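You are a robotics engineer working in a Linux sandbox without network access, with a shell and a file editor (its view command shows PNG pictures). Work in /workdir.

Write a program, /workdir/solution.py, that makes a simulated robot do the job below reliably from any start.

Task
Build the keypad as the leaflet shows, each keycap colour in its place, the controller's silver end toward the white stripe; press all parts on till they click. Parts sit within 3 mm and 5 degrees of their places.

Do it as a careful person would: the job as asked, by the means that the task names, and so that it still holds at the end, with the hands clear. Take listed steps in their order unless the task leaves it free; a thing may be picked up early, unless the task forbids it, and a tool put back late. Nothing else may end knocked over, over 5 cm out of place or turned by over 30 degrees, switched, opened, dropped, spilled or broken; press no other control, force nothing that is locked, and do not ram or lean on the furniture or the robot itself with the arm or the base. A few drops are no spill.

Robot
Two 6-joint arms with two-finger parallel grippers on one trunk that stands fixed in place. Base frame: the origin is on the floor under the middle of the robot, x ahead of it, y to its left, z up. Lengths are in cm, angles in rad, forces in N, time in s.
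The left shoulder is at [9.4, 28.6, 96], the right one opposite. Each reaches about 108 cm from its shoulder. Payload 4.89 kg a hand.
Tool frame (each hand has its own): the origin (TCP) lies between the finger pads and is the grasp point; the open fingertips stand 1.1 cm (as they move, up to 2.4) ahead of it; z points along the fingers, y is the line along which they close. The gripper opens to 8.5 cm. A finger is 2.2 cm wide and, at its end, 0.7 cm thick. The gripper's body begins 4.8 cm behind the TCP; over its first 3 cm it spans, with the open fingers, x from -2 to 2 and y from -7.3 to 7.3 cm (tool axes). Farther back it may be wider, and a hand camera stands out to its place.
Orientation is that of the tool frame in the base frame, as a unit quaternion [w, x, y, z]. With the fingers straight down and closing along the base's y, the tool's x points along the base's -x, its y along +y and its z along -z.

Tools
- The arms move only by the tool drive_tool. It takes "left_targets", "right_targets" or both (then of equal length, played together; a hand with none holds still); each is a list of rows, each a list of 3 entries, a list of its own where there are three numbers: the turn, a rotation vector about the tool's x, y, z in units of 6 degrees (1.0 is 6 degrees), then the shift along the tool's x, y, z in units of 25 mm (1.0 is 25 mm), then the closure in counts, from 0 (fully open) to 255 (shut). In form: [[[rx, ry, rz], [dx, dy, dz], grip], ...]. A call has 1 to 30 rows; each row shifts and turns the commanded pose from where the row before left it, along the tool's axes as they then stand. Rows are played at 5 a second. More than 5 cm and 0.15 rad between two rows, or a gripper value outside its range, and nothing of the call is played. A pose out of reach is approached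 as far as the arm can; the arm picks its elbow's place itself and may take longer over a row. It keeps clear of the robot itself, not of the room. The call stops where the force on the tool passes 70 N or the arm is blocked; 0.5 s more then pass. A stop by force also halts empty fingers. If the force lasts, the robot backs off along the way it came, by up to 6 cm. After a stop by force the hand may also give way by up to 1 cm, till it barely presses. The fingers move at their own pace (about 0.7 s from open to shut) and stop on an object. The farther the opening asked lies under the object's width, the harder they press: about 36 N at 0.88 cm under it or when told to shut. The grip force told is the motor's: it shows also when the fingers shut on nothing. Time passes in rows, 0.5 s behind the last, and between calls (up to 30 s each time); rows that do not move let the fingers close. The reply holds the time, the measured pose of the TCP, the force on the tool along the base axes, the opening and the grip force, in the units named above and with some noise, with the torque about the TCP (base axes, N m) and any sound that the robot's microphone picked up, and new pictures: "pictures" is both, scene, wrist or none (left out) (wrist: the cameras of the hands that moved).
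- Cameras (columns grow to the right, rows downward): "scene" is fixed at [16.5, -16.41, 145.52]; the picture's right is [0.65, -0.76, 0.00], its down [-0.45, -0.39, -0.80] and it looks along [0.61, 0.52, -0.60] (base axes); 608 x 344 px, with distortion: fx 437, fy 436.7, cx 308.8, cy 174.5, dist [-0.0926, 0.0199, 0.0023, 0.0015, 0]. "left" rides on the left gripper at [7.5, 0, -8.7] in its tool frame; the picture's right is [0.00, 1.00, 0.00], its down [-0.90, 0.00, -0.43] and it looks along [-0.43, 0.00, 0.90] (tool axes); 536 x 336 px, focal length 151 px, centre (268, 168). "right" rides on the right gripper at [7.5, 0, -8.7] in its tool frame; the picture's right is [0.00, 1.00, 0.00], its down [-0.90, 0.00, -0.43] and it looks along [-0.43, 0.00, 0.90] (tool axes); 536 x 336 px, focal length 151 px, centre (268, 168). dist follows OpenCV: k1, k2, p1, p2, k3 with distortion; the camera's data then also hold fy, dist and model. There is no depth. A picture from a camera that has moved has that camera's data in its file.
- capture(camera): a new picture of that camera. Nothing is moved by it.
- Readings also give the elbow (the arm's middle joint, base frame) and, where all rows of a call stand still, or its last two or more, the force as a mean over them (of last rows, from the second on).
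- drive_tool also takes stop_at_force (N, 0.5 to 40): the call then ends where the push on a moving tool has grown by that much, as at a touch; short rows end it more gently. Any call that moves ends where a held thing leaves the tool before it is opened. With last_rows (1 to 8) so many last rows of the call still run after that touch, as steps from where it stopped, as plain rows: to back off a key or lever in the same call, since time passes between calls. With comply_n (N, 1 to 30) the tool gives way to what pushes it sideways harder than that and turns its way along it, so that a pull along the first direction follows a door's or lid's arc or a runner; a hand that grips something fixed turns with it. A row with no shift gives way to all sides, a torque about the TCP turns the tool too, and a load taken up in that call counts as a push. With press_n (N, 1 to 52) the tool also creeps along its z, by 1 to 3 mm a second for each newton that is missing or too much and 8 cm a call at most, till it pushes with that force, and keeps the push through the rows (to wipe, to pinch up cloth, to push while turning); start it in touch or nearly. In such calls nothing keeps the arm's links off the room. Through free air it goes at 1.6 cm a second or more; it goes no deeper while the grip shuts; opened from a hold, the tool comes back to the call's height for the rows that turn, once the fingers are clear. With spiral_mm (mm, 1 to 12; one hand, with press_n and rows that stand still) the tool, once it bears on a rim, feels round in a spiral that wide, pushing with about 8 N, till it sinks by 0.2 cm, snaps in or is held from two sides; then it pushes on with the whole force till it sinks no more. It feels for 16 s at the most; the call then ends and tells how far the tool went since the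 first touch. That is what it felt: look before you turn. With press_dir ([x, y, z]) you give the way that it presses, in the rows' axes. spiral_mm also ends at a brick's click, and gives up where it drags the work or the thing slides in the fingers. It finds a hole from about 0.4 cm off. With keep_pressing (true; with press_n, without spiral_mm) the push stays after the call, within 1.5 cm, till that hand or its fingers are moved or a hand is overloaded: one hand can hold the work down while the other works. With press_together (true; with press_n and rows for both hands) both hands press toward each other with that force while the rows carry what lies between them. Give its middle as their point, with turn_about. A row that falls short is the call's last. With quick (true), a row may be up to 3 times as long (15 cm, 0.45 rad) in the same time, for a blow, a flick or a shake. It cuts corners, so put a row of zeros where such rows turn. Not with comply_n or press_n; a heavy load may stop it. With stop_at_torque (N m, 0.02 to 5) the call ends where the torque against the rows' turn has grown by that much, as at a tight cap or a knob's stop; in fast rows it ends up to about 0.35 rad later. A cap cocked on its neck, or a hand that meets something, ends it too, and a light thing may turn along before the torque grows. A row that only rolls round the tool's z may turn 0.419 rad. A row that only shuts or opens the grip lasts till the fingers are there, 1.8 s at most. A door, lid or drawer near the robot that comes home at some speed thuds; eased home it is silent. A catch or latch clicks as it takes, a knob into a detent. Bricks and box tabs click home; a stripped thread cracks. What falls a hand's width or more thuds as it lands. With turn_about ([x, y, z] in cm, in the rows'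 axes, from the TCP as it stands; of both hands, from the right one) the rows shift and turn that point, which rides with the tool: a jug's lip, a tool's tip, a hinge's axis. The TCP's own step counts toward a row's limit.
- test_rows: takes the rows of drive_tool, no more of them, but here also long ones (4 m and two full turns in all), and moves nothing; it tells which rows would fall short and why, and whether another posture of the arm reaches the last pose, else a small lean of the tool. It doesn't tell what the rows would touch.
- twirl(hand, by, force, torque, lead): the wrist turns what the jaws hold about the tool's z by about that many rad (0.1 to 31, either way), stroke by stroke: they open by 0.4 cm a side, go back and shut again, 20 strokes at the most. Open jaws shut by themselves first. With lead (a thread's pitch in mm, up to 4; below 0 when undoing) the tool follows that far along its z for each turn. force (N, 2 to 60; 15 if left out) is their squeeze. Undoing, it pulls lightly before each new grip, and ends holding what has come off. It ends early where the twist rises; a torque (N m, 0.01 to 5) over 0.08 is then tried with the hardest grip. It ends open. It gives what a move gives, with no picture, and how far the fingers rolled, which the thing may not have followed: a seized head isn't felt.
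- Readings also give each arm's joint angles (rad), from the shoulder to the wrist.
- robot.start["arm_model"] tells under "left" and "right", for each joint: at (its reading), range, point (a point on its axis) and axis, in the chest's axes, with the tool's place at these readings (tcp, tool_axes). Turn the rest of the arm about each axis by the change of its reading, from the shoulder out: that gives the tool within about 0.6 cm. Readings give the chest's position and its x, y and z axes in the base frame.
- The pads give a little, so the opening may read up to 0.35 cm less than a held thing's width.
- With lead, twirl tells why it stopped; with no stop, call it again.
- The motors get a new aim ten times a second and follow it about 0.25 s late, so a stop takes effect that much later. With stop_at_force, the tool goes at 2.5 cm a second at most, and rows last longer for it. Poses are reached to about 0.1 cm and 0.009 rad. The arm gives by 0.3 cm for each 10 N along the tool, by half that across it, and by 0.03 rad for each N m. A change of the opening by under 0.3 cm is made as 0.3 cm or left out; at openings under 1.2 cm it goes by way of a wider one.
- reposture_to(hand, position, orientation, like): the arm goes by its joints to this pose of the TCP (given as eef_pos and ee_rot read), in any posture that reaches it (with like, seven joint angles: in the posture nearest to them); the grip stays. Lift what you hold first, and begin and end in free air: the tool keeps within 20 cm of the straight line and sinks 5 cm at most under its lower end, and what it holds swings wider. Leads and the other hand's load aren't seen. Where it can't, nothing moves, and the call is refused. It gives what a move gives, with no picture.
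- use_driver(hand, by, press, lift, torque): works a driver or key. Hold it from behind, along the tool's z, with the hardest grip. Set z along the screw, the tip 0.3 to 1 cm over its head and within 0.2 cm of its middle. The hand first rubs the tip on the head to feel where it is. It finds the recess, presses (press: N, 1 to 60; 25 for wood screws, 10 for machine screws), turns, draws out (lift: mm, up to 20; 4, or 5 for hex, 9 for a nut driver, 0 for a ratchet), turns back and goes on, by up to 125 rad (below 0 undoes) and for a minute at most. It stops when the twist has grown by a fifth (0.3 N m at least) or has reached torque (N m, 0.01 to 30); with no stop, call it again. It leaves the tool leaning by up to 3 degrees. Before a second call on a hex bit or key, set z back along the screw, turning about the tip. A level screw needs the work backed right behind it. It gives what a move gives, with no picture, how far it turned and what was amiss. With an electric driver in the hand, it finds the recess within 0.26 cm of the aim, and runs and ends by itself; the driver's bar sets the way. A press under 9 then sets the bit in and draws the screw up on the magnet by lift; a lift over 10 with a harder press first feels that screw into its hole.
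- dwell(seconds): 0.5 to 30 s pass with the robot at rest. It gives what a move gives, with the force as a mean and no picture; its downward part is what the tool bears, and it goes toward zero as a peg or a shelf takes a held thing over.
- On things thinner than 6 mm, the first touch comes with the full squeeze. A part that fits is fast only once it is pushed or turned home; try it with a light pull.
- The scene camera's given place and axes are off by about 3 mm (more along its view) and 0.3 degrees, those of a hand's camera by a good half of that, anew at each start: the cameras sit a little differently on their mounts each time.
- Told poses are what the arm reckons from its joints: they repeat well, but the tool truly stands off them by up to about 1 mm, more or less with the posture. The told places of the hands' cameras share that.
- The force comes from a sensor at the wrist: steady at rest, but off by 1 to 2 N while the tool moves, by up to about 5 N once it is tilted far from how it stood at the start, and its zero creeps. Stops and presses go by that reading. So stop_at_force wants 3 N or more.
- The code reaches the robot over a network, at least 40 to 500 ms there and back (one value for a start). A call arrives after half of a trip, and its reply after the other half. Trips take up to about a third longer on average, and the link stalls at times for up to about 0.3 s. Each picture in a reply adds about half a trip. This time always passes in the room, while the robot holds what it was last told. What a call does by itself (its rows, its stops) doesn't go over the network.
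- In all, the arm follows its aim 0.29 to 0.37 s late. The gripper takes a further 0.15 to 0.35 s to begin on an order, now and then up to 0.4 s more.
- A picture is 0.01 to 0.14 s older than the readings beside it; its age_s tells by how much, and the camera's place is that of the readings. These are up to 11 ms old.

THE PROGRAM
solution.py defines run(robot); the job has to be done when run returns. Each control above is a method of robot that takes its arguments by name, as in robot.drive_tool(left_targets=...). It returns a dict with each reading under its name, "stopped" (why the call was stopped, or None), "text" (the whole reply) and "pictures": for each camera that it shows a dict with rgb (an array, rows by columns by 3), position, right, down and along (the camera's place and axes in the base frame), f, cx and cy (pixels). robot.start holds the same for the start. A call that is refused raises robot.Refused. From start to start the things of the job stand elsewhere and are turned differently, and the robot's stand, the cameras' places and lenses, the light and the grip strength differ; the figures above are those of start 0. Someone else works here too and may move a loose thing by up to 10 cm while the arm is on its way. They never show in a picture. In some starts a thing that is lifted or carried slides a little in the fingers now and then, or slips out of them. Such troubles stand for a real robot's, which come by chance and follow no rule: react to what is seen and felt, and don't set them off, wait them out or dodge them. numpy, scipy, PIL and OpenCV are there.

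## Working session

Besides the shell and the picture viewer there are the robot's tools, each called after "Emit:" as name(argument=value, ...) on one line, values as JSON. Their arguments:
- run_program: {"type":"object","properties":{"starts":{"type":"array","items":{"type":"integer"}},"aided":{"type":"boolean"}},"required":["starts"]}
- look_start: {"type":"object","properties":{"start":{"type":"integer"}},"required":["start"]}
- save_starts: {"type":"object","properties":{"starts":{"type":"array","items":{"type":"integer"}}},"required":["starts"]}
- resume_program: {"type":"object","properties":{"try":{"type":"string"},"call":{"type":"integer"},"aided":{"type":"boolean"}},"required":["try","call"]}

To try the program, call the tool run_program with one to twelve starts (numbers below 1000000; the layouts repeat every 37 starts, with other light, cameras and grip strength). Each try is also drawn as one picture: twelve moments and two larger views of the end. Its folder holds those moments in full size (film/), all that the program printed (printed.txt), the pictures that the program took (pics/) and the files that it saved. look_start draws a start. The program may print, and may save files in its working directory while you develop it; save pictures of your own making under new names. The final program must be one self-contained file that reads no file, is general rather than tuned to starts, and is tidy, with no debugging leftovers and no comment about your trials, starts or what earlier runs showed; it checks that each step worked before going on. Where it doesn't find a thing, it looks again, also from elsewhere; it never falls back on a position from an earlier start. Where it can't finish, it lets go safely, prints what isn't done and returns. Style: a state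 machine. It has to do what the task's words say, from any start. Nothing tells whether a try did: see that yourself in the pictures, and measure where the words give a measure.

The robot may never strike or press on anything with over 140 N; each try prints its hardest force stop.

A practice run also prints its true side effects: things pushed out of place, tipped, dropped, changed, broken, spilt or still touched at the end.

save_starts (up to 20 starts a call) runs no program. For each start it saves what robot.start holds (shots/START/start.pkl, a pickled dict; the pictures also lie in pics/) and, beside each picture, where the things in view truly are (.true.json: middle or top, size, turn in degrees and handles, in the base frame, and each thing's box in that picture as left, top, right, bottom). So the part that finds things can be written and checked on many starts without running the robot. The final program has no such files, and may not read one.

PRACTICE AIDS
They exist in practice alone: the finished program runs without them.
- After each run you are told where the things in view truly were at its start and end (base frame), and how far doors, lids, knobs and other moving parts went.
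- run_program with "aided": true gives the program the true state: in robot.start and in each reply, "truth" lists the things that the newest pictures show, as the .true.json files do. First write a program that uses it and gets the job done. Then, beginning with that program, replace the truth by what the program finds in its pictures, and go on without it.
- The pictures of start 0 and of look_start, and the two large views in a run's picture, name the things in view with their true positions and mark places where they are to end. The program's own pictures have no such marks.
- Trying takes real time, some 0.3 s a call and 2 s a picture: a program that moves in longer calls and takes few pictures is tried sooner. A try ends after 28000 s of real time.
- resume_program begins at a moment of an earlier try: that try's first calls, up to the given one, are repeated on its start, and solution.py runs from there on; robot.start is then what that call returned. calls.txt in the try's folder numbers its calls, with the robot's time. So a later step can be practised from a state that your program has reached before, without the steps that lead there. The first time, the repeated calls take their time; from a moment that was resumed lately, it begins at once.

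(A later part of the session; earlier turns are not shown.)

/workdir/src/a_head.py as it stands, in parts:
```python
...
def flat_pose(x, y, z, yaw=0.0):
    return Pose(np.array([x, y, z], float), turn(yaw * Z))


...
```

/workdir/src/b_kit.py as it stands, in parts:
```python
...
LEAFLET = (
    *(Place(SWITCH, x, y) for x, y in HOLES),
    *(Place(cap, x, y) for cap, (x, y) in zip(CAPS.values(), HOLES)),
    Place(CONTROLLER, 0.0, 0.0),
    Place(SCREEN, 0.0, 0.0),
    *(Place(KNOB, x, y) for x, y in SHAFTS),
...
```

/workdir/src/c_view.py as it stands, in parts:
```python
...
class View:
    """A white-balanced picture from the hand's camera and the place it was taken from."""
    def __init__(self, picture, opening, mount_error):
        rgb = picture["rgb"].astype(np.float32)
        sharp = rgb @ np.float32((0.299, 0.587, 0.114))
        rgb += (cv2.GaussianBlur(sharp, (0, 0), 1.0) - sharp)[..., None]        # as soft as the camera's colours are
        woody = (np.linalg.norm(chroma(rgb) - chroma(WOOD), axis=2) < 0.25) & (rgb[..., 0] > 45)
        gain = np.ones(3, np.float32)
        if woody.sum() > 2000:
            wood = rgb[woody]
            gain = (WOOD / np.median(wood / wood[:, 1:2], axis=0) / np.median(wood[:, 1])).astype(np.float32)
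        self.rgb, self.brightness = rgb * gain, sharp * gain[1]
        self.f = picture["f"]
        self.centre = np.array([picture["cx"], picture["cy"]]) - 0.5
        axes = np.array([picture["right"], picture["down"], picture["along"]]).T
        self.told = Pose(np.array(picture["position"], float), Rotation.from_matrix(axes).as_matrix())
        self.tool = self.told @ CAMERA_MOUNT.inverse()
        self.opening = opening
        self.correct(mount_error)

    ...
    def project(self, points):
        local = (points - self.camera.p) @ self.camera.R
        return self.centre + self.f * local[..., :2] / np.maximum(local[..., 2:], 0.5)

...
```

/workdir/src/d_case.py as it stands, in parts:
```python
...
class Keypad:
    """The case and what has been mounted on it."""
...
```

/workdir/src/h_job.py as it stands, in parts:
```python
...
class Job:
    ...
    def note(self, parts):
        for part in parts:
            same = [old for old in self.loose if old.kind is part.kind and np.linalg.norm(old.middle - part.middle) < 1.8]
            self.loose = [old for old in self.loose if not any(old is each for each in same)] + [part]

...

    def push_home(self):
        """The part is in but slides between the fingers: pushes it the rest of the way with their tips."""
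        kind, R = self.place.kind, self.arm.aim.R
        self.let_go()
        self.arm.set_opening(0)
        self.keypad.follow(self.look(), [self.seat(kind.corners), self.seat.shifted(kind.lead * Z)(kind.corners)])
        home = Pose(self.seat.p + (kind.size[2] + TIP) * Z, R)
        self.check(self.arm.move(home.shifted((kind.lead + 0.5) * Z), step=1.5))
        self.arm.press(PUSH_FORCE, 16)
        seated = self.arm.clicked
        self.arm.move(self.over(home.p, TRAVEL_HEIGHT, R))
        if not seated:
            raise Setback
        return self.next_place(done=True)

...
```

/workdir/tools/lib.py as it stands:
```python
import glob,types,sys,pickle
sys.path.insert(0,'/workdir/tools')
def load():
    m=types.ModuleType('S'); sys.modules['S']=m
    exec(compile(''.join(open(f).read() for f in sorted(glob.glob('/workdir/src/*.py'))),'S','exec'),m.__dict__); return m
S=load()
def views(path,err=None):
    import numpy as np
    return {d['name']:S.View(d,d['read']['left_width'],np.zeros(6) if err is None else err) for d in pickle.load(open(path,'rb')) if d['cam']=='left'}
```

```bash
cd /workdir && cut -c1-210 runs/015_start0/note.txt | head -95
```

```text
   0    2.6 make_room>FIND_CASE 
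   1    4.4 find_case>FEEL_BENCH [79.82 36.16 73.53] CERR [ 0.32 -0.04] -0.1
   [7] STOP stopped in row 13 (left hand): the force on the tool changed by as much as was asked; the commanded pose now lies on the row's lin None [81.36, 25.06, 76.42] [0.1, -0.3, 1.4]
   3   11.8 feel_bench>CALIBRATE [79.82 36.16 74.  ] CERR [ 0.32 -0.04] -0.1
   7   47.4 calibrate>CHOOSE [-0.01 -0.14 -0.44 -0.15  0.09  0.02] missing {} extra {}
  25   47.4 choose>APPROACH switch at (-3.3, +3.8) [71.18 27.79 74.9 ] 0.92
  25   51.6 approach>GRIP [71.16 27.7  74.9 ] tilt 0 share 0.89 wood True ERR [0.06 0.   0.  ] yaw -0 true tilt 0 | direct True yaw -18 lean 0>0 cost 0.4
  27   59.9 grip>CARRY w 1.41 (1.56) f 35.2 hold [0.01 0.   3.36]
  31   65.8 carry>INSERT CERR [0.04 0.1 ] -0.1 foot-seat [0.01 0.07 0.99] case [79.54 36.3 ] ERR [ 0.06  0.16 -0.21] yaw 0 true tilt 1
   [37] press 25 3 at [83.32 39.55 78.58] snap it sank and bears again, or is held from two  [' [-0.01, -0.1, -0.5]'] F [-1.2, 0.1, 4.4] w 1.41
  36   72.6 insert>CHOOSE 
  39   72.6 choose>APPROACH switch at (-1.1, +3.8) [83.58 59.3  74.9 ] 0.92
  39   76.0 approach>GRIP [83.55 59.23 74.9 ] tilt 0 share 0.89 wood True ERR [-0.05  0.03  0.  ] yaw -1 true tilt 0 | direct True yaw 3 lean 0>0 cost 0.3
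  41   84.2 grip>CARRY w 1.41 (1.56) f 36.1 hold [ 0.06 -0.    3.32]
  45   90.5 carry>INSERT CERR [0.06 0.06] 0.2 foot-seat [0.01 0.01 0.93] case [79.56 36.26] ERR [-0.03 -0.02 -0.17] yaw 0 true tilt 1
   [51] press 25 3 at [83.22 37.7  78.53] snap it sank and bears again, or is held from two  [' [-0.11, 0.32, -0.11]'] F [-4.1, -1.9, 3.7] w 1.41
  50  105.8 insert>CHOOSE 
  53  105.8 choose>APPROACH switch at (+1.1, +3.8) [86.65 64.33 74.9 ] 0.92
  53  108.7 approach>GRIP [86.63 64.29 74.9 ] tilt 0 share 0.89 wood True ERR [ 0.03 -0.01  0.  ] yaw -0 true tilt 0 | direct True yaw 25 lean 0>0 cost 0.4
  55  116.8 grip>CARRY w 1.41 (1.56) f 36.6 hold [0.01 0.   3.38]
  59  123.0 carry>INSERT CERR [ 0.09 -0.01] 0.1 foot-seat [ 0.04 -0.    0.95] case [79.49 36.49] ERR [ 0.05 -0.03 -0.25] yaw -1 true tilt 1
   [65] press 25 3 at [83.32 35.51 78.55] snap it sank and bears again, or is held from two  [' [0.01, 0.01, -0.08]'] F [-2.2, -0.3, 4.2] w 1.41
  64  128.8 insert>CHOOSE 
  67  128.8 choose>APPROACH switch at (+3.3, +3.8) [82.96 54.71 74.9 ] 0.90
  67  131.6 approach>GRIP [82.95 54.65 74.9 ] tilt 0 share 0.93 wood True ERR [-0.05 -0.05  0.  ] yaw 0 true tilt 0 | direct True yaw 23 lean 0>0 cost 0.4
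  69  139.8 grip>CARRY w 1.41 (1.56) f 35.4 hold [0.02 0.   3.32]
  73  145.8 carry>INSERT CERR [-0.01 -0.02] 0.1 foot-seat [-0.   -0.04  0.96] case [79.49 36.48] ERR [-0.05 -0.19 -0.24] yaw 0 true tilt 1
   [79] press 25 3 at [83.43 33.32 78.55] snap it sank and bears again, or is held from two  [' [0.09, 0.05, -0.11]'] F [-2.1, -0.1, 2.5] w 1.41
  78  158.8 insert>CHOOSE 
  81  158.8 choose>APPROACH switch at (-3.3, -3.8) [83.79 48.09 74.9 ] 0.87
  81  161.4 approach>GRIP [83.83 48.06 74.9 ] tilt 0 share 0.92 wood True ERR [0.03 0.06 0.  ] yaw -1 true tilt 0 | direct True yaw 35 lean 0>0 cost 0.5
  83  169.7 grip>CARRY w 1.41 (1.56) f 35.7 hold [0.09 0.   3.33]
  87  175.4 carry>INSERT CERR [0.07 0.01] -0.3 foot-seat [-0.    0.02  0.98] case [79.57 36.51] ERR [-0.03  0.01 -0.12] yaw 1 true tilt 1
   [93] press 25 3 at [75.63 39.78 78.55] snap it sank and bears again, or is held from two  [' [-0.03, -0.02, -0.1]'] F [-1.2, 0.0, 3.3] w 1.41
  92  181.4 insert>CHOOSE 
  95  181.4 choose>APPROACH switch at (-1.1, -3.8) [89.24 41.82 74.9 ] 0.84
  95  184.9 approach>GRIP [89.25 41.79 74.9 ] tilt 0 share 0.79 wood True ERR [ 0.05 -0.01  0.  ] yaw -3 true tilt 0 | direct True yaw 3 lean 0>0 cost 0.3
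  97  193.0 grip>CARRY w 1.41 (1.56) f 35.4 hold [0.05 0.   3.36]
 101  199.6 carry>INSERT CERR [0.04 0.02] -0.4 foot-seat [ 0.03 -0.01  0.98] case [79.54 36.52] ERR [ 0.03  0.01 -0.22] yaw 1 true tilt 1
   [107] press 25 3 at [75.68 37.44 78.55] snap it sank and bears again, or is held from two  [' [-0.02, -0.01, -0.09]'] F [-0.9, 0.4, 3.6] w 1.41
 106  205.5 insert>CHOOSE 
 109  205.5 choose>APPROACH switch at (+1.1, -3.8) [86.46 23.91 74.9 ] 0.84
 109  208.9 approach>GRIP [86.48 23.78 74.9 ] tilt 0 share 0.90 wood True ERR [ 3.08 -9.52 -1.2 ] yaw 3 true tilt 0 | direct True yaw 3 lean 0>0 cost 0.3
 111  216.8 grip>CARRY w 1.41 (1.56) f 35.8 hold [0.01 0.   3.36]
   [116] STOP stopped in row 6 (left hand): the held thing left the tool; the commanded pose is now the measured one thud [81.66, 29.06, 82.19] [-0.6, -0.8, 0.0]
 115  218.7 carry SETBACK ['carry:1319', 'travel:1126', 'check:1113'] w 0.0
 116  222.1 recover>CHOOSE 
 119  222.1 choose>APPROACH switch at (+1.1, -3.8) [67.89 60.31 74.9 ] 0.79
 119  225.9 approach>GRIP [67.87 60.29 74.9 ] tilt 0 share 0.85 wood True ERR [-0.03 -0.01  0.  ] yaw 1 true tilt 0 | direct True yaw 38 lean 0>0 cost 0.5
 121  234.3 grip>CARRY w 1.41 (1.56) f 35.5 hold [-0.03  0.    3.39]
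 125  240.3 carry>INSERT CERR [ 0.05 -0.02] -0.3 foot-seat [0.   0.04 0.94] case [79.55 36.48] ERR [-0.01 -0.   -0.16] yaw -0 true tilt 1
   [131] press 25 3 at [75.54 35.55 78.59] snap it sank and bears again, or is held from two  [' [-0.25, 0.33, -0.1]'] F [-0.1, -0.6, 1.0] w 1.35
 130  249.6 insert>CHOOSE 
 133  249.6 choose>APPROACH switch at (+3.3, -3.8) [90.73 20.8  74.9 ] 0.75
 133  256.7 approach>GRIP [90.94 20.72 74.83] tilt 140 share 0.79 wood True ERR [  7.74 -12.68  -1.27] yaw 17 true tilt 0 | direct False yaw -74 lean 7>-30 cost 7.6
 137  265.9 grip>SET_DOWN w 1.56 (1.56) f 35.5 hold [1.28 0.   1.5 ]
 141  280.1 set_down>CHOOSE [82.83 24.56 74.76] tilt 102 yaw 90
 148  280.1 choose>APPROACH switch at (+3.3, -3.8) [82.83 24.56 74.76] 1.00
 148  286.5 approach>GRIP [82.92 24.52 74.76] tilt 102 share 0.85 wood True ERR [-0.28 -8.88 -1.34] yaw 3 true tilt 0 | direct False yaw 92 lean 45>-22 cost 5.3
 152  297.6 grip>SET_DOWN w 1.56 (1.56) f 35.7 hold [0.37 0.   2.82]
 156  312.4 set_down>CHOOSE [81.91 25.39 74.85] tilt 35 yaw 90
 163  312.4 choose>APPROACH switch at (+3.3, -3.8) [81.91 25.39 74.85] 1.00
 163  318.7 approach>GRIP [81.94 25.37 74.85] tilt 35 share 0.86 wood True ERR [-1.26 -8.03 -1.25] yaw -1 true tilt 0 | direct True yaw 88 lean 35>0 cost 0.8
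 167  329.5 grip>CARRY w 1.35 (1.56) f 35.9 hold [-0.05  0.    3.42]
   [172] STOP stopped in row 6 (left hand): the held thing left the tool; the commanded pose is now the measured one None [75.54, 33.41, 82.34] [-0.1, -1.2, -0.5]
 171  331.4 carry SETBACK ['carry:1319', 'travel:1126', 'check:1113'] w 0.0
 172  336.0 recover>CHOOSE 
 175  336.0 choose>APPROACH switch at (+3.3, -3.8) [74.93 33.4  76.77] 0.77
 175  345.6 approach>GRIP [75.26 33.39 76.11] tilt 72 share 0.59 wood False ERR [-0.24 -2.21  0.01] yaw 5 true tilt 0 | direct False yaw 96 lean 45>-27 cost 3.9
   [181] STOP stopped in row 9 (left hand): the force on the tool changed by as much as was asked; the commanded pose now lies on the row's line None [75.16, 34.9, 78.45] [-0.8, 0.7, 1.6]
 179  353.5 grip SETBACK ['grip:1270', 'check:1113'] w 2.67
 181  358.8 recover>CHOOSE 
 184  358.8 choose>APPROACH switch at (+3.3, -3.8) [74.91 33.47 76.77] 0.78
 184  368.4 approach>GRIP [75.23 33.43 75.93] tilt 72 share 0.58 wood False ERR [-0.27 -2.17 -0.17] yaw 10 true tilt 0 | direct False yaw -79 lean 45>-27 cost 3.8
   [190] STOP stopped in row 10 (left hand): the force on the tool changed by as much as was asked; the commanded pose now lies on the row's lin None [75.57, 32.06, 78.46] [-1.8, -1.4, 1.6]
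 188  376.6 grip SETBACK ['grip:1270', 'check:1113'] w 2.67
 190  381.5 recover>CHOOSE 
 193  381.5 choose>APPROACH switch at (+3.3, -3.8) [74.9  33.38 76.77] 0.81
 193  390.9 approach>GRIP [75.26 33.44 75.95] tilt 72 share 0.56 wood False ERR [-0.24 -2.16 -0.15] yaw 12 true tilt 0 | direct False yaw 103 lean -30>42 cost 4.0
   [199] STOP stopped in row 9 (left hand): the force on the tool changed by as much as was asked; the commanded pose now lies on the row's line None [75.62, 32.29, 78.61] [-0.9, -1.9, 1.1]
 197  398.7 grip SETBACK ['grip:1270', 'check:1113'] w 2.67
 199  403.9 recover>CHOOSE 
 202  403.9 choose>APPROACH switch at (+3.3, -3.8) [74.9  33.39 76.77] 0.80
 202  413.8 approach>GRIP [75.25 33.43 75.95] tilt 72 share 0.60 wood False ERR [-0.25 -2.17 -0.15] yaw 12 true tilt 0 | direct False yaw -77 lean 45>-27 cost 3.8
   [208] STOP stopped in row 9 (left hand): the force on the tool changed by as much as was asked; the commanded pose now lies on the row's line None [75.61, 32.01, 78.44] [-1.7, -1.4, 1.1]
 206  421.6 grip SETBACK ['grip:1270', 'check:1113'] w 2.67
 208  426.5 recover>CHOOSE 
 211  426.5 choose>APPROACH switch at (+3.3, -3.8) [74.9  33.36 76.77] 0.78
 211  436.0 approach>GRIP [75.29 33.4  75.94] tilt 72 share 0.56 wood False ERR [-0.21 -2.2  -0.16] yaw 10 true tilt 0 | direct False yaw -79 lean -22>45 cost 3.9
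   [217] STOP stopped in row 10 (left hand): the force on the tool changed by as much as was asked; the commanded pose now lies on the row's lin None [75.08, 34.46, 78.61] [-0.9, 0.3, -0.2]
 215  444.1 grip SETBACK ['grip:1270', 'check:1113'] w 2.67
 217  448.5 recover>CHOOSE 
 220  448.5 choose>APPROACH switch at (+3.3, -3.8) [74.87 33.46 76.77] 0.78
 220  458.0 approach>GRIP [75.24 33.43 75.93] tilt 72 share 0.56 wood False ERR [-0.26 -2.17 -0.17] yaw 12 true tilt 0 | direct False yaw -77 lean 22>-30 cost 5.8
   [226] STOP stopped in row 10 (left hand): the force on the tool changed by as much as was asked; the commanded pose now lies on the row's lin None [75.43, 32.62, 78.6] [-1.0, -1.4, 1.4]
```

```bash
cd /workdir && cut -c1-210 runs/015_start0/note.txt | tail -n +120 | grep -v "choose>" | tail -62; cat > tools/pv.py <<'E'
"""pv.py run n[,n..] [x y z half]: crops of pictures of a run"""
import sys,cv2,json,numpy as np,glob
run=glob.glob(f'/workdir/runs/{sys.argv[1]}*')[0]; ims=[]
for n in sys.argv[2].split(','):
    f=f'{run}/pics/{int(n):03d}_left'; im=cv2.imread(f+'.png'); j=json.load(open(f+'.json'))
    if len(sys.argv)>3:
        p=np.array(sys.argv[3:6],float)-j['position']; h=int(sys.argv[6]) if len(sys.argv)>6 else 40
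        c=(np.array([p@j['right'],p@j['down']])/(p@j['along'])*j['f']+(j['cx'],j['cy'])).round().astype(int)+200
        im=cv2.resize(np.pad(im,((200,200),(200,200),(0,0)))[c[1]-h:c[1]+h,c[0]-h:c[0]+h],(360,360),interpolation=cv2.INTER_CUBIC)
    cv2.putText(im,n,(4,16),0,.55,(0,255,255),1); ims.append(im)
k=4 if len(sys.argv)>3 else 3; k=min(k,len(ims))
while len(ims)%k: ims.append(ims[0]*0)
cv2.imwrite('/workdir/v/a.png',np.vstack([np.hstack(ims[i:i+k]) for i in range(0,len(ims),k)]))
E
python tools/pv.py 015 175,177,179,188 74.6 33.2 76.4 35
```

```text
   [271] STOP stopped in row 10 (left hand): the force on the tool changed by as much as was asked; the commanded pose now lies on the row's lin None [75.2, 33.96, 78.37] [-0.8, 0.2, 1.0]
 269  579.5 grip SETBACK ['grip:1270', 'check:1113'] w 2.67
 271  584.1 recover>CHOOSE 
 274  588.4 approach>GRIP [76.61 15.52 74.62] tilt 0 share 0.92 wood True ERR [0.01 0.02 0.02] yaw 1 true tilt 0 | direct True yaw -13 lean 0>0 cost 0.4
 276  596.2 grip>CARRY w 1.8 (1.78) f 35.9 hold [0.05 0.   2.72]
 280  602.2 carry>INSERT CERR [0.03 0.07] -0.6 foot-seat [0.02 0.   0.56] case [79.33 36.77] ERR [ 0.04  0.   -0.15] yaw -0 true tilt 0
   [286] press 25 3 at [83.11 39.91 79.43] snap it sank and bears again, or is held from two  [' [-0.04, -0.11, -0.14]'] F [0.6, 0.0, 0.3] w 1.8
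 285  613.0 insert>CHOOSE 
 288  615.7 approach>GRIP [70.52 41.25 74.62] tilt 0 share 0.95 wood True ERR [-0.08  0.05  0.02] yaw -0 true tilt 0 | direct True yaw -26 lean 0>0 cost 0.5
 290  623.8 grip>CARRY w 1.8 (1.78) f 35.7 hold [0.03 0.   2.74]
 294  629.3 carry>INSERT CERR [-0.02  0.04] 0.3 foot-seat [-0.03  0.    0.62] case [79.38 36.74] ERR [-0.06  0.06 -0.19] yaw 0 true tilt 0
   [300] press 25 3 at [82.96 37.81 79.42] snap it sank and bears again, or is held from two  [' [-0.19, 0.0, -0.11]'] F [-0.3, 0.5, 0.9] w 1.8
 299  640.0 insert>CHOOSE 
 302  642.2 approach>GRIP [69.4  22.14 74.62] tilt 0 share 0.93 wood True ERR [-0.    0.04  0.02] yaw -1 true tilt 0 | direct True yaw -42 lean 0>0 cost 0.5
 304  649.6 grip>CARRY w 1.8 (1.78) f 35.4 hold [ 0.02 -0.    2.66]
 308  654.9 carry>INSERT CERR [0.03 0.05] 0.1 foot-seat [-0.01  0.03  0.62] case [79.23 36.75] ERR [-0.08  0.08 -0.19] yaw 0 true tilt 0
   [314] press 25 3 at [82.89 35.48 79.36] snap it sank and bears again, or is held from two  [' [-0.15, -0.19, -0.1]'] F [-0.2, -0.2, 0.9] w 1.8
 313  665.4 insert>CHOOSE 
 316  668.6 approach>GRIP [64.58 47.39 74.62] tilt 0 share 0.95 wood True ERR [-0.02 -0.01  0.02] yaw 0 true tilt 0 | direct True yaw -3 lean 0>0 cost 0.3
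 318  676.5 grip>CARRY w 1.8 (1.78) f 35.8 hold [-0.05 -0.    2.71]
 322  682.7 carry>INSERT CERR [0.08 0.05] -0.5 foot-seat [-0.    0.05  0.61] case [79.18 36.65] ERR [-0.05  0.06 -0.21] yaw 0 true tilt 0
   [328] press 25 3 at [82.54 33.29 79.4 ] snap it sank and bears again, or is held from two  [' [-0.39, -0.09, -0.1]'] F [0.1, -0.9, 1.6] w 1.8
 327  694.5 insert>CHOOSE 
 330  697.7 approach>GRIP [86.58 17.33 74.62] tilt 0 share 0.94 wood True ERR [-0.02  0.03  0.02] yaw 2 true tilt 0 | direct True yaw -2 lean 0>0 cost 0.3
 332  706.2 grip>CARRY w 1.8 (1.78) f 35.3 hold [0.02 0.   2.68]
 336  712.3 carry>INSERT CERR [0.01 0.01] -0.1 foot-seat [ 0.02 -0.04  0.59] case [78.91 36.61] ERR [ 0.05 -0.1  -0.22] yaw 0 true tilt 1
   [342] press 25 3 at [75.31 39.82 79.35] snap it sank and bears again, or is held from two  [' [0.09, -0.13, -0.11]'] F [-0.7, 1.2, 1.6] w 1.8
 341  724.0 insert>CHOOSE 
 344  728.0 approach>GRIP [69.2  36.88 74.62] tilt 0 share 0.93 wood True ERR [0.   0.08 0.02] yaw -0 true tilt 0 | direct True yaw -64 lean 0>0 cost 0.6
 346  738.3 grip>CARRY w 1.8 (1.78) f 36.0 hold [-0.03  0.    2.69]
 350  743.0 carry>INSERT CERR [0.01 0.07] -0.0 foot-seat [0.04 0.04 0.58] case [79.01 36.57] ERR [ 0.1   0.04 -0.13] yaw 0 true tilt 0
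   [356] press 25 3 at [75.29 37.47 79.4 ] snap it sank and bears again, or is held from two  [' [0.0, -0.36, -0.12]'] F [-1.8, 0.5, 1.7] w 1.8
 355  754.6 insert>CHOOSE 
 358  758.6 approach>GRIP [68.58 32.88 74.62] tilt 0 share 0.95 wood True  | direct True yaw 21 lean 0>0 cost 0.4
 360  766.9 grip>CARRY w 1.8 (1.78) f 35.5 hold [0.04 0.   2.73]
 364  772.9 carry>INSERT CERR [ 0.05 -0.  ] -0.3 foot-seat [-0.   -0.11  0.65] case [79.15 36.3 ] 
   [370] press 25 3 at [74.97 35.7  79.4 ] snap it sank and bears again, or is held from two  [' [-0.36, 0.37, -0.1]'] F [-2.0, -1.0, -0.3] w 1.8
 369  782.1 insert>CHOOSE 
 372  785.9 approach>GRIP [77.42 20.41 74.6 ] tilt 0 share 0.90 wood True ERR [0.02 0.01 0.  ] yaw -1 true tilt 0 | direct True yaw -23 lean 0>0 cost 0.4
 374  794.3 grip>CARRY w 1.89 (1.86) f 35.4 hold [0.04 0.   2.81]
 378  801.4 carry>INSERT CERR [ 0.04 -0.05] -0.1 foot-seat [ 0.02 -0.    0.74] case [78.84 36.45] ERR [-0.04 -0.05 -0.11] yaw 0 true tilt 0
   [384] press 25 3 at [78.64 36.64 79.07] snap it sank and bears again, or is held from two  [' [-0.21, 0.13, -0.11]'] F [-0.3, 0.6, -0.9] w 1.89
 383  810.3 insert>CHOOSE 
 386  814.3 approach>GRIP [89.44 31.64 74.97] tilt 0 share 0.92 wood True ERR [ 0.04  0.04 -0.03] yaw -0 true tilt 0 | direct True yaw -30 lean 0>0 cost 0.2
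 388  823.5 grip>CARRY w 4.8 (4.78) f 35.8 hold [0.03 0.   3.11]
 392  828.2 carry>INSERT CERR [ 0.02 -0.  ] -0.2 foot-seat [ 0.06 -0.04  1.66] case [78.62 36.6 ] ERR [ 0.07 -0.05 -0.18] yaw 0 true tilt 0
   [398] press 25 3 at [78.4  36.31 79.11] snap it sank and bears again, or is held from two  [' [-0.29, -0.23, -0.11]'] F [1.8, 1.1, -0.9] w 4.8
 397  840.4 insert>CHOOSE 
 400  846.7 approach>GRIP [69.   15.28 74.87] tilt 0 share 0.88 wood True  | direct True yaw -5 lean 0>0 cost 0.3
 404  856.4 grip>CARRY w 2.04 (2.02) f 35.8 hold [0.   0.   2.78]
 408  862.8 carry>INSERT CERR [0.03 0.05] 0.1 foot-seat [-0.    0.04  1.29] case [78.43 36.35] 
   [414] press 25 3 at [78.67 41.23 78.43] snap it sank and bears again, or is held from two  [' [-0.05, -0.11, -0.68]'] F [-1.3, -0.7, 3.4] w 1.95
 413  874.8 insert>CHOOSE 
 416  881.0 approach>GRIP [98.09  9.71 74.87] tilt 0 share 0.77 wood True  | direct False yaw -17 lean -15>-15 cost 2.7
 420  888.8 grip>SET_DOWN w 2.01 (2.07) f 36.3 hold [0.52 0.   2.74]
 424  902.1 set_down>CHOOSE [81.51 19.79 74.87] tilt 0 yaw 90
 431  905.6 approach>GRIP [81.62 19.81 74.87] tilt 0 share 0.87 wood True  | direct True yaw 5 lean 0>0 cost 0.3
 433  913.8 grip>CARRY w 1.95 (2.02) f 35.4 hold [0.01 0.   2.74]
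 437  919.9 carry>INSERT CERR [0.05 0.05] -0.2 foot-seat [-0.05  0.03  1.41] case [78.45 36.25] 
   [443] press 25 3 at [78.16 31.44 78.58] snap it sank and bears again, or is held from two  [' [0.0, 0.04, -1.33]'] F [0.1, 0.7, 1.6] w 1.95
 442  926.5 insert>CHOOSE 
 445  929.7 finish>DONE [ WARN:0@0.015] global loadsave.cpp:275 findDecoder imread_('/workdir/runs/015_start0/pics/175_left.png'): can't open/read file: check file path/integrity
Traceback (most recent call last):
  File "/workdir/tools/pv.py", line 5, in <module>
    f=f'{run}/pics/{int(n):03d}_left'; im=cv2.imread(f+'.png'); j=json.load(open(f+'.json'))
                                                                            ~~~~^^^^^^^^^^^
FileNotFoundError: [Errno 2] No such file or directory: '/workdir/runs/015_start0/pics/175_left.json'
```

View /workdir/v/a.png

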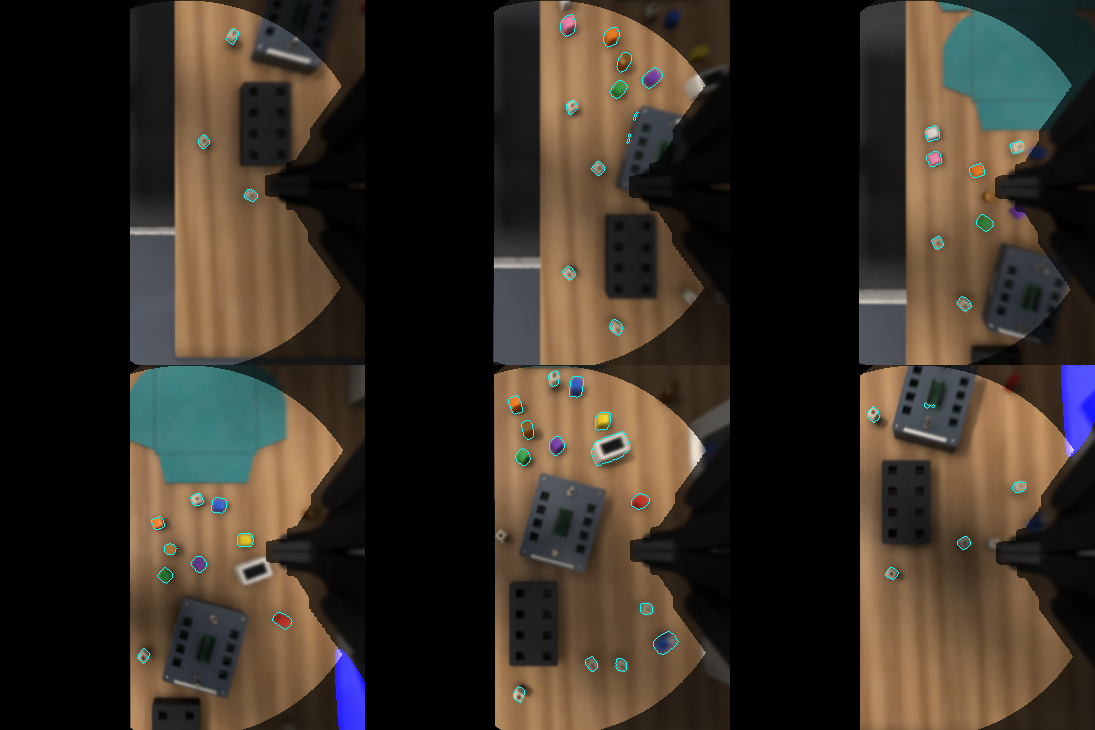

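```bash
cd /workdir && ls runs/015_start0/pics | grep png | tr '\n' ' '; ls runs/015_start0/film; python - <<'E'
import pickle
L=pickle.load(open('/workdir/runs/015_start0/looks.pkl','rb')); print(len(L),[l['n'] for l in L])
E
```

```text
000_left.png 000_right.png 000_scene.png 003_left.png 006_left.png 011_left.png 014_left.png 016_left.png 019_left.png 022_left.png 025_left.png 027_left.png 030_left.png 032_left.png 035_left.png 043_left.png 045_left.png 053_left.png 061_left.png 063_left.png 071_left.png 078_left.png 081_left.png 088_left.png 095_left.png 098_left.png 105_left.png 112_left.png 114_left.png 122_left.png 129_left.png 131_left.png 138_left.png 147_left.png 149_left.png 156_left.png 158_left.png 165_left.png 167_left.png 174_left.png 182_left.png 184_left.png 191_left.png 199_left.png 201_left.png 210_left.png 212_left.png 215_left.png 220_left.png 223_left.png 225_left.png 230_left.png 233_left.png 235_left.png 240_left.png 243_left.png 245_left.png 250_left.png 253_left.png 255_left.png 260_left.png 262_left.png 265_left.png 270_left.png 272_left.png 274_left.png 280_left.png 282_left.png 284_left.png 290_left.png 292_left.png 294_left.png 300_left.png 302_left.png 304_left.png 309_left.png 311_left.png 314_left.png 319_left.png 321_left.png 327_left.png 329_left.png 336_left.png 342_left.png 344_left.png 351_left.png 357_left.png 359_left.png 365_left.png 372_left.png 374_left.png 380_left.png 387_left.png 389_left.png 395_left.png 401_left.png 403_left.png 410_left.png 416_left.png 418_left.png 424_left.png 431_left.png 433_left.png 439_left.png 445_left.png 447_left.png 454_left.png 456_left.png 462_left.png 464_left.png 470_left.png 472_left.png 479_left.png 486_left.png 492_left.png 494_left.png 00_0s.png
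01_36s.png
02_76s.png
03_109s.png
04_156s.png
05_220s.png
06_308s.png
07_432s.png
08_602s.png
09_709s.png
10_838s.png
11_930s.png
113 [3, 5, 9, 11, 13, 15, 17, 19, 21, 23, 25, 27, 33, 35, 41, 47, 49, 55, 61, 63, 69, 75, 77, 83, 89, 91, 97, 103, 105, 111, 119, 121, 127, 129, 135, 137, 143, 150, 152, 158, 165, 167, 175, 177, 179, 184, 186, 188, 193, 195, 197, 202, 204, 206, 211, 213, 215, 220, 222, 224, 229, 231, 233, 238, 240, 242, 247, 249, 251, 256, 258, 260, 265, 267, 269, 274, 276, 282, 284, 290, 296, 298, 304, 310, 312, 318, 324, 326, 332, 338, 340, 346, 352, 354, 360, 366, 368, 374, 380, 382, 388, 394, 396, 402, 404, 410, 412, 418, 420, 426, 433, 439, 441]
```

```bash
cd /workdir && cat > tools/rv.py <<'E'
"""views of a dev run: Run('015').view(n), .keypad(n), .truth(n)"""
from lib import *; import numpy as np,cv2,json,time,collections
np.set_printoptions(precision=2,suppress=True,linewidth=170)
class Run:
    def __init__(s,tag):
        s.dir=glob.glob(f'/workdir/runs/{tag}' if '_' in tag else f'/workdir/runs/{tag}_*')[0]; L=pickle.load(open(s.dir+'/looks.pkl','rb'))
        fs=sorted((f for f in glob.glob(s.dir+'/pics/*_left.png')),key=lambda f:int(f.split('/')[-1].split('_')[0]))[-len(L):]
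        s.L={l['n']:dict(l,file=f) for l,f in zip(L,fs)}
    def view(s,n):
        l=s.L[n]; j=json.load(open(l['file'][:-3]+'json')); j['rgb']=cv2.imread(l['file'])[...,::-1]; v=S.View(j,l['opening'],l['err']); v.raw=j['rgb']; return v
    def keypad(s,n):
        p,yaw,m=s.L[n]['keypad']; return S.Keypad(S.flat_pose(*p,yaw),[S.LEAFLET[i] for i in m])
    def truth(s,n): return s.L[n]['truth']
def sheet(ims,k,f='/workdir/v/a.png'):
    ims=list(ims); k=min(k,len(ims))
    while len(ims)%k: ims.append(ims[0]*0)
    cv2.imwrite(f,np.vstack([np.hstack(ims[i:i+k]) for i in range(0,len(ims),k)])[...,::-1])
def crop(v,p,h,im=None,size=360):
    c=v.project(np.array(p,float)).round().astype(int)+200
    return cv2.resize(np.pad(v.raw if im is None else im,((200,200),(200,200),(0,0)))[c[1]-h:c[1]+h,c[0]-h:c[0]+h],(size,size),interpolation=cv2.INTER_CUBIC)
if __name__=='__main__':
    R=Run(sys.argv[1]); ims=[]
    for n in map(int,sys.argv[2].split(',')):
        v=R.view(n); im=np.ascontiguousarray(crop(v,sys.argv[3:6],int(sys.argv[6])) if len(sys.argv)>3 else v.raw)
        cv2.putText(im,str(n),(4,16),0,.55,(255,255,0),1); ims.append(im)
    sheet(ims,4 if len(sys.argv)>3 else 3)
E
rm tools/pv.py v/a.png; python tools/rv.py 015 175,177,179,188 74.6 33.2 76.4 35
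```

```text
(no output)
```

View /workdir/v/a.png

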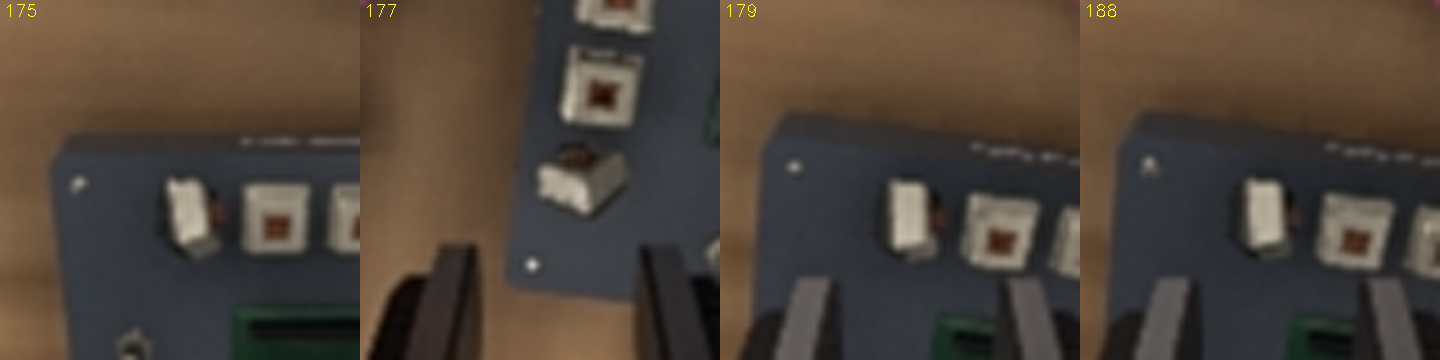

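```bash
cd /workdir && cat > tools/odd.py <<'E'
"""odd.py run: the unusual lines of each start's note"""
import sys,glob,re
for d in sorted(glob.glob(f'/workdir/runs/{sys.argv[1]}*'),key=lambda d:int(d.split('start')[-1])):
    L=open(d+'/note.txt').read().split('\n'); print('==',d.split('/')[-1],open(d+'/printed.txt').read().replace('\n',' ')[:160]); k=0; last=''
    for l in L:
        if 'choose>' in l: last=l
        m=re.search(r'share (\S+)',l)
        odd=('SETBACK' in l or ('STOP' in l and k>3) or 'REFUSED' in l or 'TEXT' in l or ('press' in l and 'snap' not in l) or 'direct False' in l or 'approach>CHOOSE' in l or 'wood False' in l or 'push_home' in l or 'survey>' in l or 'SET_DOWN' in l and 'grip' not in l
             or ('calibrate' in l and 'missing {} extra {}' not in l) or (m and float(m.group(1))<0.68) or 'Error' in l)
        k+=1
        if odd: print((last.split('APPROACH ')[-1][:7] if 'APPROACH' in last else '').ljust(7),re.sub(r'stopped in |\(left hand\): |; the commanded.*? (?=None|thud|snap)|the force on the tool |it sank and bears again, or is held from two','',l.strip())[:int(sys.argv[2]) if len(sys.argv)>2 else 170])
E
```

```text
(no output)
```

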